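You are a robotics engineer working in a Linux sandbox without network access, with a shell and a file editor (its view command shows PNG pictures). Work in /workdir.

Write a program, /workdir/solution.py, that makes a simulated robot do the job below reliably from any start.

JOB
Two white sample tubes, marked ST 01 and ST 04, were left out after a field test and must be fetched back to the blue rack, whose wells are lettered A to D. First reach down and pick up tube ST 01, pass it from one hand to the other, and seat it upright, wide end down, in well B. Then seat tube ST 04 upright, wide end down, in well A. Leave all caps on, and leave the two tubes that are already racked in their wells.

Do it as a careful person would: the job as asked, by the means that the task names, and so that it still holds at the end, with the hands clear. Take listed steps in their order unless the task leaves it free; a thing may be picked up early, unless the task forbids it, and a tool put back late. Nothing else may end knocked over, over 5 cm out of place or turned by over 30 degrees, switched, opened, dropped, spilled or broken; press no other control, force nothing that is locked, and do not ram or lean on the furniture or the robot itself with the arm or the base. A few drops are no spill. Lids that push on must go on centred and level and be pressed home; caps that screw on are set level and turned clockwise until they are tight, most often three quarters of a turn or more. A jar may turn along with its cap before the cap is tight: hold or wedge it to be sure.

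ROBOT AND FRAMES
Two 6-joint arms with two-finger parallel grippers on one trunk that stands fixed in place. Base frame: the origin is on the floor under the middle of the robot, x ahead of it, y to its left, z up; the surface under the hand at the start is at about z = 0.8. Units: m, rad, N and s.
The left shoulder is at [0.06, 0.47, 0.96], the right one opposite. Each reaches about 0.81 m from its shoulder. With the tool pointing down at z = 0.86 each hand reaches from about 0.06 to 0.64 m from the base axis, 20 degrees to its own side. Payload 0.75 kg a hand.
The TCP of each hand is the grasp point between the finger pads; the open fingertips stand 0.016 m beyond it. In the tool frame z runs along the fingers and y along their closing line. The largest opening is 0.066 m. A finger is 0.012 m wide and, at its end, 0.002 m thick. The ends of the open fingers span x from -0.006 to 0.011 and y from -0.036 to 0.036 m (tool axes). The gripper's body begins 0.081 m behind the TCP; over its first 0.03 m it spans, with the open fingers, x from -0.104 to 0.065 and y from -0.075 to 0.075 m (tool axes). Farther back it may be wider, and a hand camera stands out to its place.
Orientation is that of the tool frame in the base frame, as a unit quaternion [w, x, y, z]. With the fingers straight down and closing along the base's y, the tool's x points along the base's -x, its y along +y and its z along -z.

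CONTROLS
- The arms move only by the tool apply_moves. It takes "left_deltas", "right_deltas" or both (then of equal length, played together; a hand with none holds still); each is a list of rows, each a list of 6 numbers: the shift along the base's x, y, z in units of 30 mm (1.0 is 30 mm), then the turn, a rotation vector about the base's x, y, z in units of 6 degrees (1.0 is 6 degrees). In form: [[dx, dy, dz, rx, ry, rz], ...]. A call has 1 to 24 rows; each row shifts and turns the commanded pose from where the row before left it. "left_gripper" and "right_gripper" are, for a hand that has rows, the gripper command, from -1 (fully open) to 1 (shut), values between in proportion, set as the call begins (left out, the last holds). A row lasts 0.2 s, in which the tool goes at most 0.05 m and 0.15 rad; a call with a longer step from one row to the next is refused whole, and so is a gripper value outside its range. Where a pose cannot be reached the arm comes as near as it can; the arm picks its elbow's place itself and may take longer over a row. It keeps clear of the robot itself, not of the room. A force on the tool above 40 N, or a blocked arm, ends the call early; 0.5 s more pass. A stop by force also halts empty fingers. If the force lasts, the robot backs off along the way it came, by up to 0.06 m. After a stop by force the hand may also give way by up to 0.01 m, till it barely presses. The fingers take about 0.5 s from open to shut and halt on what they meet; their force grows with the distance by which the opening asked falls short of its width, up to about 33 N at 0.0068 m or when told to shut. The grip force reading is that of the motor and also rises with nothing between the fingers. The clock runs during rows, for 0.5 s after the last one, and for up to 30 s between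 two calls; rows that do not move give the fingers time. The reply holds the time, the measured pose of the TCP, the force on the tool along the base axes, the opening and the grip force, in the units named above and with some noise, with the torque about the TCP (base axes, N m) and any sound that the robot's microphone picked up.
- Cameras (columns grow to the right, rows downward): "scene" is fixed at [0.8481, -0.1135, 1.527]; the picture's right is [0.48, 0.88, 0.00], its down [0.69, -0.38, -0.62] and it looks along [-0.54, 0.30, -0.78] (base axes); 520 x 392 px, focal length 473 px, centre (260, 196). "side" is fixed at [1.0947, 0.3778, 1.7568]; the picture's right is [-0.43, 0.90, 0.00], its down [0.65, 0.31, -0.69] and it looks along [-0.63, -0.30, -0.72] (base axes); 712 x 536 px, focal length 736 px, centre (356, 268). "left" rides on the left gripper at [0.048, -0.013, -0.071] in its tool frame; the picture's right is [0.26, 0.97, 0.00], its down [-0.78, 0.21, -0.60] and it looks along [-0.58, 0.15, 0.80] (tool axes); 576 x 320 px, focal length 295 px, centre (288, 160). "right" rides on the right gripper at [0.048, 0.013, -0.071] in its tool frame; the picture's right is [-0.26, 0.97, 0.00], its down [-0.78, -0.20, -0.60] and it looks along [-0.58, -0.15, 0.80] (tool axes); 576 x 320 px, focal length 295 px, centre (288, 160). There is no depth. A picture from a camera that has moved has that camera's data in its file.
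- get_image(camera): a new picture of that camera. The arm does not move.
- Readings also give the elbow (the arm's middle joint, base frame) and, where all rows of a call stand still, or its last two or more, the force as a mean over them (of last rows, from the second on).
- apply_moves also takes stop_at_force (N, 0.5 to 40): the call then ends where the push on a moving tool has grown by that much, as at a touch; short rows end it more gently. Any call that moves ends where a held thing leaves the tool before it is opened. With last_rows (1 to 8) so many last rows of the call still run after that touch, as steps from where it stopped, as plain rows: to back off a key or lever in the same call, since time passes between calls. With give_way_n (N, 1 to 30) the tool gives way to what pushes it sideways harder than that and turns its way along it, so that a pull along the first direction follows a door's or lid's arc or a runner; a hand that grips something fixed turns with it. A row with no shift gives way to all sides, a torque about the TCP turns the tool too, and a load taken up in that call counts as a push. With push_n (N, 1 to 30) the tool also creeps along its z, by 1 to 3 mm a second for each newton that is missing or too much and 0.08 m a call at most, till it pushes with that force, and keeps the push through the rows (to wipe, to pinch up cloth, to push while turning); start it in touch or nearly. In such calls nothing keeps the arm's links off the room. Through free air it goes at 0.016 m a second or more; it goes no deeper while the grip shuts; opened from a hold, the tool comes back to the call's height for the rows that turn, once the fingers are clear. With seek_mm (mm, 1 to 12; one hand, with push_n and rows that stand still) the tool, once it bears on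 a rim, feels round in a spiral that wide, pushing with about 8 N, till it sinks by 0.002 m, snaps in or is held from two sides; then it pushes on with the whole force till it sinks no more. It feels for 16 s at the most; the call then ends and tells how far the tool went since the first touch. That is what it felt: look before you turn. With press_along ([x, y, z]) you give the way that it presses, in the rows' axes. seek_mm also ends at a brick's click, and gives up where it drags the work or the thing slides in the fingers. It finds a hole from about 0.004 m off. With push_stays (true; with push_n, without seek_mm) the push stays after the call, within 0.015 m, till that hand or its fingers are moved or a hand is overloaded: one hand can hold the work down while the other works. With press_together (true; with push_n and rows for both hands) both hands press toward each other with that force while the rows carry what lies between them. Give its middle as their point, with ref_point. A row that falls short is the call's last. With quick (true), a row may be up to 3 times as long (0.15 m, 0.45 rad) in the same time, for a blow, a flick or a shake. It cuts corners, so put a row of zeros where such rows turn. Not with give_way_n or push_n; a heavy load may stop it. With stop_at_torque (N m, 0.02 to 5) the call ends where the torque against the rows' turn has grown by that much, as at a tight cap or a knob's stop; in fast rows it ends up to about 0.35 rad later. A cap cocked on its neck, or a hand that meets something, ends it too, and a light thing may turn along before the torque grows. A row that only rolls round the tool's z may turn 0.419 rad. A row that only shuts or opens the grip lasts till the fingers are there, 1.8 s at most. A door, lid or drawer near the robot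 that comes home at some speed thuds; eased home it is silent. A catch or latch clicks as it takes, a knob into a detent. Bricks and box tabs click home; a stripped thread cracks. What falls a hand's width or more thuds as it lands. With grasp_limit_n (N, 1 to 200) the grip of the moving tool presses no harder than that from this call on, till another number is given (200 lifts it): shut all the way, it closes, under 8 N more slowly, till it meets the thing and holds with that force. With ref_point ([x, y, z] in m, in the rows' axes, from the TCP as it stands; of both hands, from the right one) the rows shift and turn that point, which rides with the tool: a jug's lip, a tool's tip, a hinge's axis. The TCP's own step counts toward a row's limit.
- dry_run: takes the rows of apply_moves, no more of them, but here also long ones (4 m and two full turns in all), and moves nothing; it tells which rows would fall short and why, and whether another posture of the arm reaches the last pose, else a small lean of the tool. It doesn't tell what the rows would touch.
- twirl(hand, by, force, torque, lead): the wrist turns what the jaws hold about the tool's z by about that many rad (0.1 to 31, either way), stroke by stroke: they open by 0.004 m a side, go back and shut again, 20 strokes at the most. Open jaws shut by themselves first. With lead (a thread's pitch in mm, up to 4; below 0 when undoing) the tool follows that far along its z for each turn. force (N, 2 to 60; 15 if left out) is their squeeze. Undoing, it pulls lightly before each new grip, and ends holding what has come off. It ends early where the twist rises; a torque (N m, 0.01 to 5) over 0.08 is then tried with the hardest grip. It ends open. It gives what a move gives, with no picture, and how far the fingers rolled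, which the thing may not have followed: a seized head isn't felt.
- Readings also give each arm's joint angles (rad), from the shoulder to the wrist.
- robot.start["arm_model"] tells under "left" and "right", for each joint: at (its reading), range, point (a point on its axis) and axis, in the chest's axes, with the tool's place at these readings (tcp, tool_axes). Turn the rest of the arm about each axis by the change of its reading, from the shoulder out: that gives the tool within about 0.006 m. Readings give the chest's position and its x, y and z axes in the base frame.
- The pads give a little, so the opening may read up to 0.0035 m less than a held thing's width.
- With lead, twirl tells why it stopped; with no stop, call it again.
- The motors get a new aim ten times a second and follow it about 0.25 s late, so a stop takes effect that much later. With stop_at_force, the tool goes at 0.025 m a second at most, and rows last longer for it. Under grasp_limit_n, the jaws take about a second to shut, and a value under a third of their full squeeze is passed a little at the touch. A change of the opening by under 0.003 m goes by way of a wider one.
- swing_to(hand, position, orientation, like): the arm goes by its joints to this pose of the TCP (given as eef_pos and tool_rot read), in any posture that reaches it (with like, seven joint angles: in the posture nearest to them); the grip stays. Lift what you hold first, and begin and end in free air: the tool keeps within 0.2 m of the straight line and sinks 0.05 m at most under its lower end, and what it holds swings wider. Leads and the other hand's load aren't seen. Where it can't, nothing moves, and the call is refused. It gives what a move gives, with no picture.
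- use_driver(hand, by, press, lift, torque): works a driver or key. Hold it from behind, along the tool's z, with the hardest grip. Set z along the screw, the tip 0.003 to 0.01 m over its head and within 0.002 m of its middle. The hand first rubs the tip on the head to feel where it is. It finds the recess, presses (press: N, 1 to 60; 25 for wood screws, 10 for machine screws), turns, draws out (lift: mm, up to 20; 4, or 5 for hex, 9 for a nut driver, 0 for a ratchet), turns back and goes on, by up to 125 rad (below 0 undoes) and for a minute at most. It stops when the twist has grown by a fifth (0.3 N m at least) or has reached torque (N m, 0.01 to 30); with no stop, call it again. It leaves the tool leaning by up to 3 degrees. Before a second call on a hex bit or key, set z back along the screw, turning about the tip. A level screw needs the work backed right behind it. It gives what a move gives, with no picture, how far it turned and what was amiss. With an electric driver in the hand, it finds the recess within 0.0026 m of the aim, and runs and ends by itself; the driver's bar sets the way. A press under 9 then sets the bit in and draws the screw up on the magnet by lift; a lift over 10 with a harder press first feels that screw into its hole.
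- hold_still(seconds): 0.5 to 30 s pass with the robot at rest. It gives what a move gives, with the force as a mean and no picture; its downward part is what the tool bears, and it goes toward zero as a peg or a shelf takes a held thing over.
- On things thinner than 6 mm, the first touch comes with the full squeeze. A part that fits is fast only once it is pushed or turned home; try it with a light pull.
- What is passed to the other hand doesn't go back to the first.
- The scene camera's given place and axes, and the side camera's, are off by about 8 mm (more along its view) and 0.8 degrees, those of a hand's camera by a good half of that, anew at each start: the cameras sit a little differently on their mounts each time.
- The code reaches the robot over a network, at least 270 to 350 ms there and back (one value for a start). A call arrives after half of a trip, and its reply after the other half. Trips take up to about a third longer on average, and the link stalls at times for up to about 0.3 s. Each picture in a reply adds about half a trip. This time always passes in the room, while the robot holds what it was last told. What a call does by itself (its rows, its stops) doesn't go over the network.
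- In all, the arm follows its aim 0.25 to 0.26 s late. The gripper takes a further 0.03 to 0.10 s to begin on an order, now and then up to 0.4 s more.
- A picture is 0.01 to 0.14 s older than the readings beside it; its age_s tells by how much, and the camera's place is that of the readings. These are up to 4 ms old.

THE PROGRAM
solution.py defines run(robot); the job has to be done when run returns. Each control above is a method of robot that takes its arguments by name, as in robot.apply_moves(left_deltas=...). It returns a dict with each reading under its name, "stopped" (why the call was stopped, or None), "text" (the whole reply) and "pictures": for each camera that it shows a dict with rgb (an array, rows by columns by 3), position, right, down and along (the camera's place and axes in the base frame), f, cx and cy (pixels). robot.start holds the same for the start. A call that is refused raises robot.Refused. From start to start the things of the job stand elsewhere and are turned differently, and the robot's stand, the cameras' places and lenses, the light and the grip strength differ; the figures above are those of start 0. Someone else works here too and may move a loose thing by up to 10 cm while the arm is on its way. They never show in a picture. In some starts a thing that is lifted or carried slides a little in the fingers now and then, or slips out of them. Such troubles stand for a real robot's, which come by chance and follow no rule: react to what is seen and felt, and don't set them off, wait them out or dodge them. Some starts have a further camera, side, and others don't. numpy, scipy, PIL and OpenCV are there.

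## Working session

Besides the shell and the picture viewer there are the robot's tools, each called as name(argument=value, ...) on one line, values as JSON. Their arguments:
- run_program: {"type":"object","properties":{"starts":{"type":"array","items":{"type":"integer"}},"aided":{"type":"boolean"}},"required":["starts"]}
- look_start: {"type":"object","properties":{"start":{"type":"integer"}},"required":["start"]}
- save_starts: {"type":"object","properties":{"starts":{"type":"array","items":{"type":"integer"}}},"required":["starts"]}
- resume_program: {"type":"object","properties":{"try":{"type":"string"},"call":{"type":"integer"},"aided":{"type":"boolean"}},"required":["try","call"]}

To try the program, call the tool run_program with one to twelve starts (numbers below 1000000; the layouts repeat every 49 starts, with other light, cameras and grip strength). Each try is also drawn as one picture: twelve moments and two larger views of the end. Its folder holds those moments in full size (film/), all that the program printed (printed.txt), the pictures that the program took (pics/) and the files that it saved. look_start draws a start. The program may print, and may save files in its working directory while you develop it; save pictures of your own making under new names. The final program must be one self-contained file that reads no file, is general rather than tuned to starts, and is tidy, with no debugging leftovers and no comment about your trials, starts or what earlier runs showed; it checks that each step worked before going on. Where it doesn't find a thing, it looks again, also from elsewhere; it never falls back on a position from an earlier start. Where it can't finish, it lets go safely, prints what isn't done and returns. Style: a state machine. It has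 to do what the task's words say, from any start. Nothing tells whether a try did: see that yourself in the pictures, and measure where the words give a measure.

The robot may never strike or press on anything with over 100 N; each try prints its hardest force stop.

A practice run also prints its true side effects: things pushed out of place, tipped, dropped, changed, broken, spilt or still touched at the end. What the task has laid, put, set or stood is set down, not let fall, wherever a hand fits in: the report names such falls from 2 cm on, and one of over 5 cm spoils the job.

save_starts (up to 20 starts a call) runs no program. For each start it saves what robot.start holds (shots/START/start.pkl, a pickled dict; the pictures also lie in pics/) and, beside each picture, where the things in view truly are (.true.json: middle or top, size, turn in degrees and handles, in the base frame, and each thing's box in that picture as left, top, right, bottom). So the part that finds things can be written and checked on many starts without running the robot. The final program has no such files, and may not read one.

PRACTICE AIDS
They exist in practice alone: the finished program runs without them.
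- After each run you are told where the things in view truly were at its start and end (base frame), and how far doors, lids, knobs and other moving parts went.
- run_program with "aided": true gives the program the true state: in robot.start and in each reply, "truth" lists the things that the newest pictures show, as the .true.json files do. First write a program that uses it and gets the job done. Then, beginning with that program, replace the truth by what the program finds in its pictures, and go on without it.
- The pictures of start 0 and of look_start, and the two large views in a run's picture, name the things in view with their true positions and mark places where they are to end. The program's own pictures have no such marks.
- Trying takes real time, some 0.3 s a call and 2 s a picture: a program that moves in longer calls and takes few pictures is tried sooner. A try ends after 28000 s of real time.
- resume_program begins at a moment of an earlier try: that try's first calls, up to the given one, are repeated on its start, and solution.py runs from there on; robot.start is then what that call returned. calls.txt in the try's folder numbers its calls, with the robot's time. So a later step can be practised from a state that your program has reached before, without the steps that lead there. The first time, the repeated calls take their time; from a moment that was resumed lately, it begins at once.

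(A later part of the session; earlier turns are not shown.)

```bash
cd /workdir/dev; cat p2_label.py p3_arm.py
```

```text
# ----------------------------------------------------------------------- labels
# Pen strokes of a label in mm: along the tube from its foot, and round it.

LABEL_STROKES = [
    [(113.0, -3.2), (111.3, -4.5), (108.2, -4.5), (106.1, -2.9), (106.8, -1.0), (111.8, 0.8), (113.0, 2.7),
     (111.3, 4.5), (107.6, 4.5), (105.6, 2.9)],
    [(114.9, -4.4), (122.5, -4.4)], [(118.7, -4.4), (118.7, 4.5)],
    [(131.5, -4.6), (133.4, -3.6), (134.2, 0), (133.4, 3.6), (131.5, 4.6), (129.5, 3.6), (128.7, 0),
     (129.5, -3.6), (131.5, -4.6)]]
DIGIT_STROKES = {
    "ST 01": [[(137.4, -3.0), (140.0, -4.5), (140.1, 4.4)], [(137.3, 4.4), (142.8, 4.4)]],
    "ST 04": [[(141.3, 4.5), (141.3, -4.5), (136.5, 2.4), (143.2, 2.4)]]}
LABEL_ALONG, LABEL_ROUND = np.arange(98, 150, 0.5), np.arange(-11, 11.1, 0.5)
LABEL_HEIGHT = 0.124


def draw_label(strokes, blur):
    """A label's ink on the unrolled shaft, blurred by so many mm round and along it."""
    canvas = np.zeros((len(LABEL_ROUND) * 12, len(LABEL_ALONG) * 4), np.float32)
    corner = [LABEL_ALONG[0] - 0.19, 3 * LABEL_ROUND[0] - 0.69]
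    cv2.polylines(canvas, [((np.array(s) - corner) * 8).round().astype(np.int32) for s in strokes], False, 1, 9)
    return gaussian_filter(cv2.resize(canvas, None, fx=0.25, fy=0.25, interpolation=cv2.INTER_AREA), 2 * blur)


def levelled(image):
    return image - gaussian_filter1d(image, 16, axis=-1, mode="reflect")


def read_label(view, pose):
    """The name on a tube and how sure that is (1 is beyond doubt); (None, 0) if no label faces
    the camera; None if the picture is too poor to tell."""
    toward, side = facing(pose.at(LABEL_HEIGHT), pose.axis, view.camera.p)
    angles = LABEL_ROUND[:, None, None] / 1000 / SHAFT_RADIUS
    pixels = view.project(pose.at(LABEL_ALONG / 1000)
                          + SHAFT_RADIUS * (np.cos(angles) * toward + np.sin(angles) * side))
    colours, seen = view.sample(pixels)
    footprint = np.array([0.5 / np.median(length(np.diff(pixels, axis=k))) for k in (0, 1)])
    if seen.mean() < 0.97 or footprint.max() > 2.6:
        return None
    ink = levelled(-np.log(colours.mean(-1) + 20))
    labels = levelled(np.array([draw_label(LABEL_STROKES + strokes, 0.2 + 0.5 * footprint)
                                for strokes in DIGIT_STROKES.values()]))
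    rows, best, leaning = len(LABEL_ROUND), 0, 0
    for down, along in itertools.product(range(-19, 20), range(-6, 7)):
        weight = np.cos(angles[:, 0]) * (np.abs(LABEL_ROUND - down / 2) < 6)[:, None]
        first, second = (weight * np.roll(labels[:, rows - down:2 * rows - down], along, 2)).reshape(2, -1)
        shown = (weight * ink).ravel()
        match = max(shown @ unit(first), shown @ unit(second)) / (length(shown) + 1e-9)
        if match > best:
            shared, telling = np.linalg.lstsq(np.column_stack([first + second, second - first]), shown, None)[0]
            best, leaning = match, telling / shared
    sureness = ramp(best - 0.76, 0.12) * ramp(abs(leaning) - 0.35, 0.4)
    if not sureness:
        return None if best > 0.6 or footprint.max() > 2 else (None, 0)
    return list(DIGIT_STROKES)[int(leaning > 0)], sureness

# ------------------------------------------------------------------------- arms

UPPER_ARM, CROOK = np.hypot(0.3, 0.06), np.arctan2(0.06, 0.3)
FOREARM, HAND_LENGTH = 0.3, 0.1997
LEVEL_TOOL = about(1, np.pi / 2)  # fingers along the base's x, camera underneath
JOINT_WEIGHTS = np.array([0.5, 0.45, 0.35, 0.12, 0.2, 0.08])
SHOULDER = np.eye(6)[1]
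LEAD_LIMITS = np.array([[-0.7, -3.8, -1.8, -3, -3, -3], [0.7, 0.5, 1.2, 3, 3, 3]]) * DEG  # of aim over reading
FLAW_DOUBT = np.diag(np.r_[np.array([1.0, 0.4, 0.5, 2.1, 1.9, 2.0]) * DEG, [0.007] * 3] ** 2)
FULL_OPENING, NARROW_OPENING, HOLDING_OPENING, LEAST_HOLD = 0.066, 0.04, 0.014, 0.007
FINGER_SPHERES = np.array([
    (0.004, 0.001, 0.011, 0.005), (0.003, 0.003, 0.001, 0.008), (-0.003, 0.006, -0.013, 0.008),
    (0.010, 0.006, -0.013, 0.008), (-0.005, 0.008, -0.028, 0.011), (0.012, 0.008, -0.028, 0.011),
    (-0.009, 0.012, -0.046, 0.014), (0.015, 0.012, -0.046, 0.014), (0.003, 0.014, -0.068, 0.022)])
PALM_SPHERES = np.vstack(
    [rod((x, -0.06, -0.098), (x, 0.06, -0.098), 0.021, 6) for x in (-0.008, 0.02, 0.048)]
    + [rod((-0.083, 0, -0.105), (-0.035, 0, -0.105), 0.031, 3), rod((0, 0, -0.13), (0, 0, -0.2), 0.042, 3)])


class Arm:
    """The kinematics of one arm; joint positions come singly or in rows."""

    def __init__(self, name, start):
        model = start["arm_model"][name]
        side = 1 if name == "right" else -1
        self.signs = np.array([side, 1, 1, side, 1, side])
        self.stated_shoulder = np.add(start["chest position"], model["point"][1])
        self.limits = np.delete(model["range"], 2, 0).T + [[0.1], [-0.1]]
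        self.flaws = np.zeros(9)  # how far the six joints and the shoulder's place are off their readings

    @property
    def shoulder(self):
        return self.stated_shoulder + self.flaws[6:]

    def links(self, joints):
        """The elbow's place and the tool's pose."""
        waist, shoulder, elbow, twist, bend, roll = ((joints + self.flaws[:6]) * self.signs).T
        plane = about(2, waist)
        corner = self.shoulder + UPPER_ARM * (plane @ about(1, shoulder + CROOK))[..., 2]
        forearm = plane @ about(1, shoulder + elbow - np.pi / 2)
        axes = forearm @ about(0, twist) @ about(1, bend) @ about(0, roll) @ LEVEL_TOOL
        return corner, Pose(corner + FOREARM * forearm[..., 0] + HAND_LENGTH * axes[..., 2], axes)

    def tool_at(self, joints):
        return self.links(joints)[1]

    def stretch(self, tools):
        return length(tools.at(-HAND_LENGTH) - self.shoulder)

    def span(self, a, b):
        """How far the tool goes and turns at most on the way between two joint positions."""
        tools = self.tool_at(np.linspace(a, b, 11))
        return 10 * length(tools[:-1].step_to(tools[1:]).reshape(-1, 2, 3)).max(0)

    def solve(self, tools, near=np.zeros(6)):
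        """Joint positions for a row of tool poses, the wrist nearest to near; NaN where out of reach."""
        wrist, stretch = tools.at(-HAND_LENGTH) - self.shoulder, self.stretch(tools)
        reachable = (stretch > 0.15) & (stretch < UPPER_ARM + FOREARM - 0.004)
        stretch = np.where(reachable, stretch, FOREARM)
        waist, rise = np.arctan2(wrist[:, 1], wrist[:, 0]), np.arctan2(wrist[:, 2], length(wrist[:, :2]))
        spread = UPPER_ARM ** 2 - FOREARM ** 2
        shoulder = np.pi / 2 - rise - np.arccos((stretch ** 2 + spread) / (2 * UPPER_ARM * stretch)) - CROOK
        slope = np.arccos((stretch ** 2 - spread) / (2 * FOREARM * stretch)) - rise
        rest = transposed(about(2, waist) @ about(1, slope)) @ tools.R @ LEVEL_TOOL.T
        options = self.signs * np.array([np.column_stack([
            waist, shoulder, slope + np.pi / 2 - shoulder, np.arctan2(s * rest[:, 1, 0], -s * rest[:, 2, 0]),
            s * np.arccos(np.clip(rest[:, 0, 0], -1, 1)), np.arctan2(s * rest[:, 0, 1], s * rest[:, 0, 2])])
            for s in (1, -1)]) - self.flaws[:6]
        allowed = reachable & ((options > self.limits[0]) & (options < self.limits[1])).all(2)
        best = np.where(allowed, np.abs(options - near)[..., 3:] @ [1, 0, 0.5], np.inf).argmin(0)
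        return np.where(allowed.any(0)[:, None], options[best, np.arange(len(best))], np.nan)

    def refine(self, joints, goal, free_axis):
        """Joint positions near these that give the tool this pose. Where a straight wrist
        would have to spin round for it, the turn about the free axis is let go."""
        weights = np.eye(6)
        weights[3:, 3:] = 0.15 * (np.eye(3) - 0.9 * np.outer(free_axis, free_axis))
        start, damping = joints, 0.003 ** 2
        for _ in range(4):
            tool = self.tool_at(joints)
            slopes = weights @ tool.step_to(self.tool_at(joints + 1e-5 * np.eye(6))).T / 1e-5
            step = np.linalg.solve(slopes.T @ slopes + damping * np.eye(6),
                                   slopes.T @ weights @ tool.step_to(goal) + damping * (start - joints))
            joints = np.clip(joints + step * min(1, 0.4 / (np.abs(step).max() + 1e-9)), *self.limits)
        return joints

    def straight_path(self, joints, step, free_axis, pace):
        """Joint positions that take the tool through this shift and turn, about a pace apart."""
        start, path = self.tool_at(joints), [joints]
        count = int(max(length(step[:3]) / pace, length(step[3:]) / 0.05)) + 1
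        for part in np.arange(1, count + 1) / count:
            path.append(self.refine(path[-1], start.nudged(part * step, start.p), free_axis))


class Hand(Arm):
    """An arm as it truly is, with its gripper and camera: what is known of it, and how to move it."""

    def __init__(self, robot, name):
        super().__init__(name, robot.start)
        self.robot, self.name, self.other = robot, name, None
        self.motors = Arm(name, robot.start)  # the arm as its motors tell it
        self.doubt = FLAW_DOUBT
        self.misfit = Pose()  # what the flaws leave unexplained in the present posture
        self.load = None      # the pose of a held tube in the tool frame
        self.shunned = np.zeros((0, 6))
        self.asked_opening = FULL_OPENING
        self.update(robot.start)
        self.aim, self.aim_known = self.joints, False  # the joint positions that are commanded
        self.mount = self.stated_mount = self.read.inverse() @ View(robot.start["pictures"][name]).camera
        self.mount_support = 0
        self.open_view = self.view(robot.start["pictures"][name])

    def update(self, reply):
        w, x, y, z = reply[self.name + "_tool_rot"]
        self.read = Pose(reply[self.name + "_eef_pos"], Rotation.from_quat([x, y, z, w]).as_matrix())
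        self.joints = np.delete(reply[self.name + "_joint angles"], 2)
        self.opening = reply[self.name + "_width"]

    @property
    def tool(self):
        return self.read @ self.motors.tool_at(self.joints).inverse() @ self.tool_at(self.joints) @ self.misfit

    @property
    def held(self):
        return self.tool @ self.load

    def correct(self, seen, known, marks):
        """Learns the arm's flaws from a thing that its camera shows in one pose and that is known
        to be in another; marks are points of the thing."""
        in_tool, self.misfit = self.tool.inverse() @ seen, Pose()
        local = in_tool.point(marks)
        moves = self.tool_at(self.joints + 1e-5 * np.eye(6)).point(local) - self.tool_at(self.joints).point(local)
        slopes = np.hstack([moves.reshape(6, -1).T / 1e-5, np.tile(np.eye(3), (len(marks), 1))])
        gain = np.linalg.solve(slopes @ self.doubt @ slopes.T + 0.003 ** 2 * np.eye(marks.size), slopes @ self.doubt).T
        self.flaws = self.flaws + gain @ (known.point(marks) - self.tool.point(local)).ravel()
        self.doubt = self.doubt - gain @ slopes @ self.doubt + 0.01 * FLAW_DOUBT
        self.misfit = self.tool.inverse() @ lining_up(self.tool @ in_tool, known) @ self.tool

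    def shun(self):
        """Notes that something did not work in the present posture."""
        self.shunned = np.vstack([self.shunned, self.joints])

    def dislike(self, joints):
        """For rows of joint positions: a cost for being like those that are shunned."""
        return 1.5 * np.exp(-(cdist(joints * JOINT_WEIGHTS, self.shunned * JOINT_WEIGHTS) / 0.08) ** 2).sum(1)

    def view(self, picture):
        """A picture of the hand's camera, placed by where it shows the fingers, and these masked."""
        view = View(picture, self)
        self.read = view.camera @ self.stated_mount.inverse()
        if self.mount_support < 0.85 and self.opening > FULL_OPENING - 0.003:
            fit = fit_fingers(view, self.read, self.opening)
            if fit.support > max(self.mount_support, 0.5):
                self.mount, self.mount_support = fit.pose.inverse() @ view.camera, fit.support
        view.camera = self.tool @ self.mount
        for side in (-1, 1):
            view.hide(self.tool.point(finger_corners(side, self.opening)), 3)
        return view

    # The room that the arm takes up.

    def spheres(self, joints, opening=None, loaded=True):
        finger = FINGER_SPHERES + [0, (opening or self.opening) / 2, 0, 0]
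        parts = [finger, finger * [1, -1, 1, 1], PALM_SPHERES]
        if self.load and loaded:
            parts.append(placed(self.load, TUBE_SPHERES))
        elbow, tool = self.links(joints)
        forearm = rod(tool.at(-HAND_LENGTH), elbow, 0.04, 8)[..., 1:, :]
        return np.concatenate([placed(tool, np.vstack(parts)), forearm], -2)

    def lowest(self, joints):
        """How high above the table the hand, or its tube, is at its lowest in these joint positions."""
        spheres = self.spheres(joints)
        return (spheres[..., 2] - spheres[..., 3]).min() - TABLE_Z

    def clearance(self, joints, obstacles, opening=None, loaded=True):
        """For rows of joint positions: the least gap to the obstacles."""
        spheres = self.spheres(joints, opening, loaded)
        flat = spheres.reshape(-1, 4)
        gaps = (cdist(flat[:, :3], obstacles[:, :3]) - obstacles[:, 3]).min(1) - flat[:, 3]
        return gaps.reshape(spheres.shape[:2]).min(1)

    def route(self, goal, obstacles):
        """Corners of a path in joint space from here to the goal that keeps clear, or None."""
        ends = np.array([self.joints, goal])
        tools, end_gaps = self.tool_at(ends), self.clearance(ends, obstacles)
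        if end_gaps[1] < 0:
            return None

        def is_clear(a, b, margin):
            path = np.linspace(a, b, int(np.abs(b - a) @ JOINT_WEIGHTS / 0.025) + 3)
            needed = end_gaps - 0.003 + 0.25 * cdist(self.tool_at(path).p, tools.p)
            return (self.clearance(path, obstacles) > np.minimum(needed.min(1), margin)).all()

        def ways_out(i, margin):
            count = 40
            shifts = (np.outer(RANDOM.uniform(0, 0.25, count), UP) + RANDOM.normal(size=(count, 3)) * [0.04, 0.04, 0]
                      - np.outer(RANDOM.uniform(0, 0.1, count), tools[i].axis))
            corners = self.solve(tools[i].shifted(shifts), ends[i])
            return np.array([ends[i]] + [c for c in corners if np.isfinite(c[0]) and is_clear(ends[i], c, margin)])

        for margin in (0.05, 0.035, 0.02):
            if is_clear(*ends, margin):
                return ends
            firsts, lasts = ways_out(0, margin), ways_out(1, margin)
            firsts_w, lasts_w, ends_w = (joints * JOINT_WEIGHTS for joints in (firsts, lasts, ends))
            lengths = cdist(firsts_w, ends_w[:1]) + cdist(firsts_w, lasts_w) + cdist(ends_w[1:], lasts_w)
            order = np.argsort(lengths, axis=None)
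            for i, j in zip(*np.unravel_index(np.r_[order[:60], order[60::8]], lengths.shape)):
                if is_clear(firsts[i], lasts[j], margin):
                    return np.array([ends[0], firsts[i], lasts[j], goal])[[True, i > 0, j > 0, True]]
        return None

    # Moving.

    def take_reply(self, reply):
        """Takes in the readings after a move; tells whether the move was followed to its end."""
        for hand in (self, self.other):
            hand.update(reply)
        followed = not reply["stopped"] and "out of reach" not in reply["text"]
        if not followed:
            self.aim, self.aim_known = self.joints, False
        for hand in (self, self.other):
            if hand.load and hand.opening < LEAST_HOLD:
                hand.load = None
                raise Setback(f"the tube has left the {hand.name} hand")
        if reply["stopped"]:
            raise Setback(f"the {self.name} arm was stopped: {reply['stopped']}")
        return followed

    def command(self, rows, **options):
        deltas = {self.name + "_deltas": np.round(rows, 4).tolist()}
        return self.take_reply(self.robot.apply_moves(**deltas, **options))

    def play(self, aims):
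        """Aims at these joint positions in turn, and comes to rest."""
        tools = self.motors.tool_at(np.vstack([self.aim, aims, aims[-1]]))
        steps = tools[:-1].step_to(tools[1:]) / np.repeat([0.03, 6 * DEG], 3)
        counts = (length(steps.reshape(-1, 2, 3)).max(1) / 1.35).astype(int) + 1
        rows = np.repeat(steps / counts[:, None], counts, 0)
        if all(self.command(part) for part in np.array_split(rows, -(-len(rows) // 24))):
            self.aim = aims[-1]

    def shoulder_lead(self, joints, change):
        """By how much the shoulder's aim must lead for it to turn this way against its friction."""
        reach = length((self.tool_at(joints).p - self.shoulder)[:2])
        return -0.35 * DEG if change > 0 else -4.4 * DEG * reach

    def travel(self, goal):
        """Goes evenly to these joint positions: by rows where the wrist stays bent, else by swings."""
        aim = goal + SHOULDER * self.shoulder_lead(goal, goal[1] - self.joints[1])
        self.misfit = Pose()
        if self.aim_known and min(self.aim[4] * np.sign(aim[4]), abs(aim[4])) > 20 * DEG:
            self.ease(aim)
        else:
            for joints in np.linspace(self.aim, aim, int(self.span(self.aim, aim)[0] / 0.15) + 2)[1:]:
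                self.swing(joints)
        if length(self.tool.p - self.tool_at(goal).p) > 0.035:
            raise Setback(f"the {self.name} arm did not arrive")

    def ease(self, aim):
        shift, angle = self.span(self.aim, aim)
        count = max(shift / (0.018 if self.load else 0.028), angle / 0.1, np.abs(aim - self.aim).max() / 0.12)
        evenly = np.linspace(0, 1, int(1.2 * count) + 2)[1:]
        self.play(self.aim + np.outer(0.7 * evenly + 0.15 * (1 - np.cos(np.pi * evenly)), aim - self.aim))

    def swing(self, aim):
        tool = self.motors.tool_at(aim)
        x, y, z, w = Rotation.from_matrix(tool.R).as_quat().tolist()
        try:
            reply = self.robot.swing_to(hand=self.name, position=tool.p.tolist(), orientation=[w, x, y, z],
                                        like=np.insert(aim, 2, 0).tolist())
        except self.robot.Refused:
            self.ease(aim)
        else:
            self.aim, self.aim_known = aim, True
            self.take_reply(reply)

    def glide(self, goal, free_axis=UP, pace=0.01, across=0.004, along=0.004):
        """Goes straight to a tool pose, till the tool, or the foot of its tube, is within these
        misses across and along the free axis. It never pushes hard."""
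        marks = np.array([self.load.p, self.load.at(0.08)] if self.load else [(0, 0, 0), (0.08, 0, 0)])
        for attempt in range(6):
            step = self.tool.step_to(goal)
            misses = goal.point(marks) - self.tool.point(marks)
            level = abs(step[:3] @ free_axis) < along
            if level and (length(np.cross(misses, free_axis)) < [across, across + 0.0012]).all():
                return
            if attempt:
                step[3:] -= (step[3:] @ free_axis) * free_axis
                step[:3] -= level * (step[:3] @ free_axis) * free_axis
            path = self.straight_path(self.joints, step, free_axis, pace)
            lead, change = self.aim - self.joints, path[-1, 1] - path[0, 1]
            if abs(change) > 0.2 * DEG:
                wanted = self.shoulder_lead(path[0], change)
                lead[1] = max(lead[1], wanted) if change > 0 else min(lead[1], wanted)
            self.play(path + np.clip(lead, *LEAD_LIMITS * (1 if self.aim_known else 2)))
        if length(self.tool.p - goal.p) > 0.015:
            raise Setback(f"the {self.name} hand did not get to its place")

    def touch_down(self):
        """Sinks step by step until the held tube bears on something."""
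        for _ in range(40):
            before = self.tool
            self.glide(before.shifted(-0.008 * UP), pace=0.004, along=0.003)
            if before.p[2] - self.tool.p[2] < 0.004:
                return

    def open(self, opening=FULL_OPENING):
        self.load = None
        if opening != self.asked_opening:
            self.asked_opening = opening
            self.command(np.zeros((3, 6)), **{self.name + "_gripper": 1 - 2 * opening / FULL_OPENING})

    def close(self):
        """Shuts the fingers. Tells whether they have met something as thick as a tube, and opens them again if not."""
        before, self.asked_opening = self.asked_opening, 0
        self.command(np.zeros((5, 6)), **{self.name + "_gripper": 1.0})
        if LEAST_HOLD < self.opening < 0.025:
            return True
        self.open(before)
        return False
```

```bash
cd /workdir/dev; cat p4_plan.py p5_world.py
```

```text
# ------------------------------------------------------------- choosing postures

STAND_OFF = 0.085


def side_grip(height, pitch, depth):
    """The tool, in a tube's frame, that holds it at this height with the fingers pitched down;
    the tube's axis passes so deep behind the TCP."""
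    axes = about(1, pitch) @ LEVEL_TOOL
    return Pose(height * UP - axes @ [0.003, 0, -depth], axes)


def side_grips(height_costs, pitches, depth=0.003):
    """Grips, each with a cost, among those that keep the cap off the gripper's body."""
    return [(side_grip(height, pitch * DEG, depth), cost + 0.015 * abs(pitch - 22))
            for (height, cost), pitch in itertools.product(height_costs.items(), pitches)
            if (TUBE_LENGTH - height) * np.sin(pitch * DEG) < 0.055]


def squared(grip):
    """The grip, turned about the tube so that the fingers close along the tube frame's y."""
    return Pose(R=about(2, np.arctan2(grip.R[0, 1], grip.R[1, 1]))) @ grip


def backward(tools, tube):
    """The direction in which the hand draws away from a tube."""
    return unit(np.cross(tube.axis, tools.R[..., 1]))


def posture_costs(hand, tools, shifts, obstacles, opening=FULL_OPENING, loaded=False):
    """How awkward each of a row of tool poses is, together with these shifts of it."""
    joints = hand.solve(tools)
    postures = [joints] + [hand.solve(tools.shifted(shift), joints) for shift in shifts]
    stretch = np.array([hand.stretch(tools.shifted(shift)) for shift in [0, *shifts]])
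    costs = (0.3 * np.abs(joints[:, 3]) + 0.1 * np.abs(joints[:, 5])
             + 0.5 * np.max([np.abs(other - joints)[:, 3] for other in postures], 0)
             + 25 * np.maximum(stretch.max(0) - 0.56, 0) + 10 * np.maximum(0.25 - stretch.min(0), 0)
             + np.max([hand.dislike(posture) for posture in postures], 0))
    costs[np.isnan(costs)] = np.inf
    rows = np.isfinite(costs)
    if rows.any():
        gaps = np.min([hand.clearance(joints[rows], obstacles, HOLDING_OPENING, loaded)]
                      + [hand.clearance(posture[rows], obstacles, opening, loaded) for posture in postures], 0)
        costs[rows] += np.where(gaps > 0.002, 1500 * np.maximum(0.05 - gaps, 0) ** 2, np.inf)
    return costs


def best_stance(hand, tube, grip, obstacles, opening, rise=0.05):
    """The best side from which to have a tube in this grip: its cost and the tool's pose."""
    tools = tube @ Pose(R=about(2, np.arange(0, 360, 4) * DEG)) @ squared(grip)
    back = STAND_OFF * backward(tools, tube)
    costs = posture_costs(hand, tools, [back / 2, back, rise * UP], obstacles, opening)
    return costs.min(), tools[np.argmin(costs)]


def best_grasp(hand, tube, grips, obstacles):
    """The cost, the tool's pose and the opening of the best grasp with one of these grips."""
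    best = np.inf, None, None
    for opening, surcharge in ((FULL_OPENING, 0), (NARROW_OPENING, 1.5)):
        for grip, cost in grips:
            if cost + surcharge < best[0]:
                more, tool = best_stance(hand, tube, grip, obstacles, opening)
                best = min(best, (cost + surcharge + more, tool, opening), key=lambda grasp: grasp[0])
    return best


def crowding(feet, others):
    """A cost for having a tube's foot near these other places."""
    gaps = cdist(feet[:, :2], np.array(others)[:, :2]).min(1)
    return np.where(gaps > 0.07, 8 * np.maximum(0.15 - gaps, 0), np.inf)


def meeting_place(giver, taker_grip, obstacles, others):
    """The giver's tool pose for passing its tube on: low, roomy and easy for both arms; or None."""
    taker, count = giver.other, 1500
    feet = RANDOM.uniform([0.28, -0.18, TABLE_Z + 0.04], [0.52, 0.18, TABLE_Z + 0.26], (count, 3))
    across = np.arctan2(*(taker.shoulder - giver.shoulder)[1::-1])
    headings = across + RANDOM.uniform(-40, 40, count) * DEG
    costs, tools = 4 * feet[:, 2] + crowding(feet, others), {}
    for hand, grip, heading in ((giver, squared(giver.load.inverse()), headings),
                                (taker, taker_grip, headings + np.pi + RANDOM.uniform(-35, 35, count) * DEG)):
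        tools[hand] = Pose(feet, about(2, heading)) @ grip
        costs += posture_costs(hand, tools[hand], [STAND_OFF * backward(tools[hand], Pose())], obstacles,
                               loaded=hand is giver)
    return tools[giver][np.argmin(costs)] if np.isfinite(costs.min()) else None


def standing_place(hand, obstacles, others):
    """The tool's pose for standing its tube on the table between the arms; or None."""
    count = 2000
    feet = RANDOM.uniform([0.28, -0.15, TABLE_Z], [0.42, 0.25, TABLE_Z], (count, 3))
    tools = Pose(feet, about(2, RANDOM.uniform(-np.pi, np.pi, count))) @ squared(hand.load.inverse())
    costs = (3 * crowding(feet, others) + 3 * np.abs(feet[:, 1])
             + posture_costs(hand, tools, [0.06 * UP, STAND_OFF * backward(tools, Pose())], obstacles))
    return tools[np.argmin(costs)] if np.isfinite(costs.min()) else None


def lookouts(hand, points, appeal, obstacles, blockers):
    """Tool poses, best first, in which the hand's camera sees these points.

    appeal rates a row of places for the camera; blockers are spheres that it cannot see through.
    """
    count, sample = 12000, hand.open_view
    axes = (about(2, RANDOM.uniform(-np.pi, np.pi, count)) @ about(1, RANDOM.uniform(35, 115, count) * DEG)
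            @ about(0, RANDOM.normal(0, 20, count) * DEG) @ LEVEL_TOOL)
    aims = sample.rays(RANDOM.uniform([0.7, 0.35], [1.4, 1.3], (count, 2)) * sample.centre) @ sample.camera.R
    tools = Pose(points.mean(0), axes) @ hand.mount.shifted(-hand.mount.p) @ Pose(
        -aims * RANDOM.uniform(0.16, 0.45, (count, 1))) @ hand.mount.inverse()
    joints = hand.solve(tools)
    rows = np.isfinite(joints[:, 0]) & (tools.p[:, 2] > TABLE_Z + 0.17) & (tools.p[:, 0] > WORK_AREA[0, 0])
    if not rows.any():
        return tools[rows]
    joints, tools = joints[rows], tools[rows]
    cameras = tools @ hand.mount
    pixels = sample.project(sample.camera.point(cameras.local(points).reshape(-1, 3)))
    in_view = np.mean([sample.sample(pixels + nudge)[1] for nudge in ((20, 0), (-20, 0), (0, 20), (0, -20))], 0)
    scores = (appeal(cameras.p) + 10 * in_view.reshape(len(joints), -1).mean(1) - hand.dislike(joints)
              - 0.8 * length((joints - hand.joints) * JOINT_WEIGHTS) - 0.15 * np.abs(joints[:, [3, 5]]).sum(1)
              - 15 * np.maximum(hand.stretch(tools) - 0.56, 0) - 0.6 * ramp(0.4 - np.abs(joints[:, 4]), 0.2))
    best = np.argsort(-scores)[:400]
    sights = np.linspace(cameras.p[best, None], points, 16, axis=2)
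    blocked = (cdist(sights.reshape(-1, 3), blockers[:, :3]) < blockers[:, 3] + 0.008).any(1)
    gaps = hand.clearance(joints[best], obstacles)
    scores = scores[best] - 4 * blocked.reshape(sights.shape[:3]).any(2).mean(1) - 60 * np.maximum(0.06 - gaps, 0)
    order = np.argsort(-scores)
    return tools[best[order[gaps[order] > 0.035][:4]]]

# -------------------------------------------------------------------- the world

SIDES = about(2, np.arange(0, 360, 10) * DEG)[..., 0]
TRUNK_SPHERES = rod((0, 0, 0.85), (0, 0, 1.5), 0.05, 12)
TUBE_TOPS = TUBE_LENGTH + WELL_FLOOR
TUBE_MARKS = np.outer([0.06, 0.18], UP)
RACK_MARKS = np.array([(0, 0.1, 0.03), (0, -0.1, 0.03), (0.03, 0, 0)])
FAR_OFF = np.array([0, 0, -100])
SEARCH_PATCHES = [np.array([x, y, TABLE_Z]) for x in (0.36, 0.62) for y in (-0.26, 0, 0.26, 0.48)]


class Tube:
    """A tube: where it is, what it is called and what has been done with it."""

    def __init__(self):
        self.resting, self.holder, self.lost = Pose(), None, True
        self.name, self.receiver, self.set_down = None, None, False
        self.votes = dict.fromkeys(DIGIT_STROKES, 0.0)
        self.sides_seen = np.zeros(len(SIDES), bool)

    @property
    def pose(self):
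        return self.holder.held if self.holder else self.resting

    @property
    def middle(self):
        return self.pose.at(TUBE_MIDDLE)

    def sides_facing(self, eyes):
        """For each of a row of camera places, the sides of the tube on which it could read a label."""
        sights = self.pose.local(eyes) - LABEL_HEIGHT * UP
        return unit(sights * [1, 1, 0]) @ SIDES.T > np.cos(45 * DEG)

    def note_label(self, view, seen):
        reading = read_label(view, seen)
        if reading and reading[0]:
            self.votes[reading[0]] += reading[1]
        elif reading:
            self.sides_seen |= self.sides_facing(view.camera.p[None])[0]


class World:
    """What is known of the rack, the tubes and the cameras, and the ways to find out more."""

    def __init__(self, robot):
        self.robot = robot
        self.hands = left, right = Hand(robot, "left"), Hand(robot, "right")
        left.other, right.other = right, left
        self.fixed = {name: View(picture).camera for name, picture in sorted(robot.start["pictures"].items())
                      if name not in ("left", "right")}
        self.rack = None
        self.tubes = [Tube(), Tube()]   # those that were left out
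        self.racked = [Tube(), Tube()]  # those in wells C and D
        self.unsure = True              # whether something may stand where nothing is known

    def resting(self, but=None):
        """The tubes that are at a known place and in no hand."""
        return [tube for tube in self.tubes + self.racked if not (tube.lost or tube.holder or tube is but)]

    def lost(self):
        return [tube for tube in self.tubes if tube.lost]

    def well_holding(self, pose):
        """The letter of the well that the foot of a tube in this pose is in, if any."""
        for letter in WELL_Y if self.rack else "":
            foot = well_pose(self.rack, letter).local(pose.p)
            if length(foot[:2]) < 0.013 and -0.015 < foot[2] < WELL_DEPTH - 0.003:
                return letter
        return None

    # Pictures.

    def picture(self, camera):
        return self.robot.get_image(camera=camera)["pictures"][camera]

    def fixed_views(self):
        """New views of the fixed cameras, each taken only when it is asked for."""
        for name, camera in self.fixed.items():
            view = View(self.picture(name))
            view.camera = camera
            yield view

    def hand_view(self, hand):
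        return hand.view(self.picture(hand.name))

    def arm_spheres(self, view, but=None):
        return np.vstack([hand.spheres(hand.joints, loaded=not (but and but.holder is hand))
                          for hand in self.hands if hand is not view.hand])

    def unblocked(self, view, target, but=None):
        """The view, masked where an arm or a tube is in front of the target point."""
        parts = [placed(tube.pose, TUBE_SPHERES[1:]) for tube in self.resting(but)]
        return view.without(np.vstack([self.arm_spheres(view, but)] + parts), target)

    def view_of(self, view, tube):
        """The view, masked where something is in front of this tube."""
        view, letter = self.unblocked(view, tube.pose.at(0.15), tube), self.well_holding(tube.pose)
        if letter:
            hide_near_wall(view, well_pose(self.rack, letter))
        return view

    # What is in the way.

    def things(self, but=None):
        """Spheres that cover the table, the robot's trunk, the rack and the resting tubes."""
        table = [(0.45, 0, TABLE_Z + self.unsure * TUBE_TOPS - 1000, 1000)]
        shoulders = [rod(hand.shoulder - 0.12 * UP, hand.shoulder, 0.075, 3) for hand in self.hands]
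        tubes = [placed(tube.pose, TUBE_SPHERES) for tube in self.resting(but)]
        return np.vstack([table, TRUNK_SPHERES, *shoulders, *tubes] + (
            [placed(self.rack, RACK_SPHERES)] if self.rack else []))

    def obstacles(self, hand, but=None):
        """All that this hand has to keep clear of, except for one tube."""
        other = hand.other
        return np.vstack([self.things(but), rod(other.shoulder, other.links(other.joints)[0], 0.05, 6),
                          other.spheres(other.joints, loaded=not (but and but.holder))])

    def taken_places(self):
        return [tube.middle for tube in self.resting()] + [well_pose(self.rack, letter).p for letter in WELL_Y]

    # Going places.

    def go(self, hand, tools):
        """Takes the hand to the first of these tool poses to which there is a clear way."""
        for goal in hand.solve(tools):
            corners = hand.route(goal, self.obstacles(hand)) if np.isfinite(goal).all() else None
            if corners is not None:
                for start, end in zip(corners, corners[1:]):
                    self.walk(hand, start, end)
                return True
        return False

    def walk(self, hand, start, end):
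        """Goes between two joint positions, with a look before each stretch that passes low by a tube."""
        stops = np.linspace(start, end, int(hand.span(start, end)[0] / 0.1) + 2)
        for i in range(len(stops) - 1):
            if hand.lowest(stops[i + 1]) < TUBE_TOPS and any(
                    hand.clearance(stops[i + 1, None], placed(tube.pose, TUBE_SPHERES)) < 0.1
                    for tube in self.resting()):
                if i:
                    hand.travel(stops[i])
                self.watch()
        hand.travel(end)

    def bring(self, hand, tool):
        """Takes the hand to this tool pose, with the other one out of the way if need be."""
        tools = Pose(tool.p[None], tool.R)
        if not (self.go(hand, tools) or not hand.other.load and self.park(hand.other) and self.go(hand, tools)):
            raise Setback(f"there is no clear way for the {hand.name} hand")

    def park(self, hand):
        """Takes the hand up and aside, near to its own shoulder."""
        inward = -np.sign(hand.shoulder[1])
        tools = Pose(hand.shoulder + [[0.3, 0.08 * inward, 0.17], [0.28, 0, 0.22], [0.3, 0, 0.29]],
                     about(2, 15 * DEG * inward) @ about(1, 60 * DEG) @ LEVEL_TOOL)
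        return length(hand.tool.p - tools.p).min() < 0.04 or self.go(hand, tools)

    def withdraw(self, hand):
        """Draws a hand straight up to above the tubes, or else back, where that way is clear."""
        rise = max(TUBE_TOPS + 0.035 - hand.lowest(hand.joints), 0) * UP
        back = STAND_OFF * backward(hand.tool, Pose())
        for shift in (rise, rise / 2, rise / 4) if hand.load else (rise, rise + back, rise / 2 + back, back):
            path = hand.solve(hand.tool.shifted(np.linspace(0 * shift, shift, 12)), hand.joints)
            if np.isfinite(path).all():
                gaps = hand.clearance(path, self.obstacles(hand))
                if gaps.min() > min(gaps[0], 0.02) - 0.005 and (hand.load or gaps[-1] > 0.025):
                    hand.glide(hand.tool.shifted(shift), across=0.008, along=0.008)
                    return

    def look_at(self, hand, points, appeal, but=None, keep_off=np.zeros((0, 4))):
        """Takes the hand to where its camera has a good view of these points."""
        blockers = self.obstacles(hand, but)
        return self.go(hand, lookouts(hand, points, appeal, np.vstack([self.obstacles(hand), keep_off]),
                                      blockers[blockers[:, 2] > TABLE_Z + 0.05]))

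    # Finding things anywhere.

    def survey(self):
        """Finds the rack and each tube that no hand holds."""
        for tube in self.tubes:
            if tube.holder and not tube.holder.load:
                tube.resting, tube.holder = self.settled(Pose((*tube.holder.tool.p[:2], TABLE_Z))), None
            tube.lost = not tube.holder
        self.unsure, rack_found = True, False
        for views in self.survey_views():
            rack_found = rack_found or self.find_rack(views)
            if rack_found and self.find_tubes(views):
                self.unsure = False
                return
        raise Setback("a tube is not to be seen" if rack_found else "the rack is not to be seen")

    def survey_views(self):
        """Sets of views: as things are, with the hands aside, and with a hand over each part of the table."""
        yield list(self.fixed_views())
        for hand in self.hands:
            self.park(hand)
        yield list(self.fixed_views())
        for patch in sorted(SEARCH_PATCHES, key=lambda patch: min(length(patch - t.middle) for t in self.lost())):
            hand = min(self.hands, key=lambda hand: bool(hand.load) + length(hand.shoulder - patch))
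            points = patch + np.vstack([0.12 * SIDES[::6], 0.12 * UP])
            if self.park(hand.other) and self.look_at(hand, points, lambda eyes: 3 * unit(eyes - patch)[:, 2]):
                yield [*self.fixed_views(), self.glance(hand)]

    def find_rack(self, views):
        """Looks for the rack anywhere in these views, and ties the fixed cameras among them to it."""
        def fits_order(view, rack):
            middles = np.array([well_pose(rack, letter).at(TUBE_MIDDLE) for letter in WELL_Y])
            return tube_likeness(view, middles, np.tile(rack.axis, (4, 1))) @ [-1, -1, 1, 1]

        fits = [(view, fit) for view in views for fit in search_rack(view.without(self.arm_spheres(view), FAR_OFF))]
        heading = self.rack.R[:, 0] if self.rack else sum(
            fit.pose.R[:, 0] * (fit.found + 30 * fits_order(view, fit.pose)) for view, fit in fits)
        fits = [fit for _, fit in fits if fit.pose.R[:, 0] @ heading > 0]
        if not fits:
            return False
        leader = max(fits, key=lambda fit: fit.found).pose
        poses = [fit.pose for fit in fits if length(fit.pose.p - leader.p) < 0.06]
        x, y, _ = np.mean([pose.p for pose in poses], 0)
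        forward = np.mean([pose.R[:, 0] for pose in poses], 0)
        letters = [self.well_holding(tube.resting) for tube in self.tubes] + ["C", "D"]
        self.rack = Pose((x, y, TABLE_Z), about(2, np.arctan2(forward[1], forward[0])))
        for tube, letter in zip(self.tubes + self.racked, letters):
            if letter:
                tube.resting = well_pose(self.rack, letter)
        for tube in self.racked:
            tube.lost = False
        for name, view in zip(self.fixed, views):
            if self.tie_to_rack(view, view.camera.p, 0.012, 0.5 * DEG):
                self.fixed[name] = view.camera
        return True

    def find_tubes(self, views):
        """Looks for the lost tubes: where they were, standing elsewhere, and fallen. Tells whether all are found."""
        for tube in self.lost():
            tube.lost = not any(self.stays(view, tube) for view in views)
        if self.lost():
            fits = [fit for view in views for fit in standing_tubes(view.without(self.arm_spheres(view), FAR_OFF))]
            while self.lost() and self.claim(fits):
                pass
        while self.lost() and self.claim(
                [fit for view in views for fit in fallen_tubes(self.unblocked(view, FAR_OFF))]):
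            pass
        return not self.lost()

    def claim(self, fits):
        """Takes the best sighting that is of no known tube for the lost tube that was nearest to it."""
        def gap(fit, pose):
            return length(fit.pose.at(TUBE_MIDDLE) - pose.at(TUBE_MIDDLE))

        fits = [fit for fit in fits if all(gap(fit, tube.pose) > 0.035 for tube in self.resting())]
        if fits:
            best = max(fits, key=lambda fit: fit.merit + 0.2 * sum(gap(fit, other.pose) < 0.03 for other in fits))
            tube = min(self.lost(), key=lambda tube: gap(best, tube.pose))
            tube.resting, tube.lost = self.settled(best.pose), False
        return bool(fits)

    def settled(self, pose):
        """A tube that is seen upright in a well stands on the well's floor."""
        letter = self.well_holding(pose)
        return well_pose(self.rack, letter) if letter and pose.axis[2] > 0.99 else pose

    # Finding things near where they are expected.

    def stays(self, view, tube):
        """Whether a view shows a tube in its place; None if too much of that is hidden."""
        view = self.view_of(view, tube)
        if view.look(tube.pose.at(np.linspace(0.05, 0.19, 15)))[1].mean() < 0.8:
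            return None
        return bool(fit_tube([view], tube.middle, tube.pose.axis, slack_of(0.004, DEG), tube.pose).merit > 1.0)

    def watch(self):
        """Makes sure, as far as the fixed cameras show it, that no tube and the rack have not been moved."""
        doubts = {tube: None for tube in self.resting(self.racked[1])}
        for view in self.fixed_views():
            for tube in list(doubts):
                verdict = self.stays(view, tube)
                if verdict:
                    del doubts[tube]
                elif verdict is False:
                    doubts[tube] = False
            if not doubts:
                return
        if False in doubts.values():
            raise Setback("something is no longer in its place")

    def tie_to_rack(self, view, pivot, shift, tilt):
        """Corrects a view's camera by where it shows the rack; tells whether it does."""
        fit = fit_rack(self.unblocked(view, self.rack.p), self.rack, pivot, shift, tilt)
        if fit:
            if view.hand:
                view.hand.correct(fit.pose, self.rack, RACK_MARKS)
            view.camera, view.tied = self.rack @ fit.pose.inverse() @ view.camera, True
        return bool(fit)

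    def glance(self, hand):
        """A hand's view; both are corrected by the rack where that is well in the picture."""
        view = self.hand_view(hand)
        if self.rack and view.look(np.array([well_pose(self.rack, letter).p for letter in WELL_Y]))[1].sum() > 1:
            self.tie_to_rack(view, view.camera.p, 0.012, 2.5 * DEG)
        return view

    def spot(self, views, tube, shift, tilt):
        """Where these views show a tube: near its expected place or else farther off. None if they do not."""
        views = [self.view_of(view, tube) for view in views]
        for wider in (1, 2.5):
            fit = track_tube(views, tube.pose, wider * shift, wider * tilt)
            if fit:
                middle = fit.pose.at(TUBE_MIDDLE)
                if all(length(middle - other.middle) > min(length(middle - tube.middle), 0.04)
                       for other in self.resting(tube)):
                    return fit.pose
        return None

    def sight(self, view, tube, shift, tilt):
        """Learns from a view of a tube its label and the flaws of the hand that took it. Tells whether it is there."""
        seen = self.spot([view], tube, shift, tilt)
        if seen and not tube.name:
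            tube.note_label(self.view_of(view, tube), seen)
        if seen and view.hand:
            view.hand.correct(seen, tube.pose, TUBE_MARKS)
            view.camera = view.hand.tool @ view.hand.mount
        return bool(seen)

    def read_labels(self, view):
        for tube in self.tubes:
            if view.look(tube.pose.at(LABEL_HEIGHT)[None])[1].all():
                self.sight(view, tube, *((0.015, 3 * DEG) if view.hand else (0.004, 0.5 * DEG)))

    def name_tubes(self):
        """Names both tubes once the labels read so far leave no doubt."""
        names = list(DIGIT_STROKES)
        first, second = (tube.votes[names[0]] - tube.votes[names[1]] for tube in self.tubes)
        if abs(first - second) >= 1:
            for tube, name in zip(self.tubes, names if first > second else names[::-1]):
                tube.name = name
        return self.tubes[0].name is not None

    def check_grip(self, tube):
        """Notes it if a fixed camera shows that a held tube has slid or turned markedly in the fingers."""
        for view in self.fixed_views():
            seen = self.spot([view], tube, 0.012, 5 * DEG)
            if seen:
                if length(seen.at(TUBE_MARKS[:, 2]) - tube.pose.at(TUBE_MARKS[:, 2])).max() > 0.018:
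                    tube.holder.load = tube.holder.tool.inverse() @ seen
                return

    def measure_at_rack(self, tube, observer, shift, tilt):
        """Finds a tube relative to the rack, from as many cameras as agree on it."""
        close_up = self.glance(observer)
        views = [close_up] * close_up.tied + [
            view for view in self.fixed_views()
            if self.tie_to_rack(view, self.rack.p, (0.005, 0.005, 0.002), np.array([0.2, 0.2, 1.5]) * DEG)]
        for count in range(len(views), 0, -1):
            for chosen in itertools.combinations(views, count):
                seen = (count > 1 or close_up in chosen) and self.spot(chosen, tube, shift, tilt)
                if seen:
                    return seen
        raise Setback("the tube cannot be made out at the rack")
```

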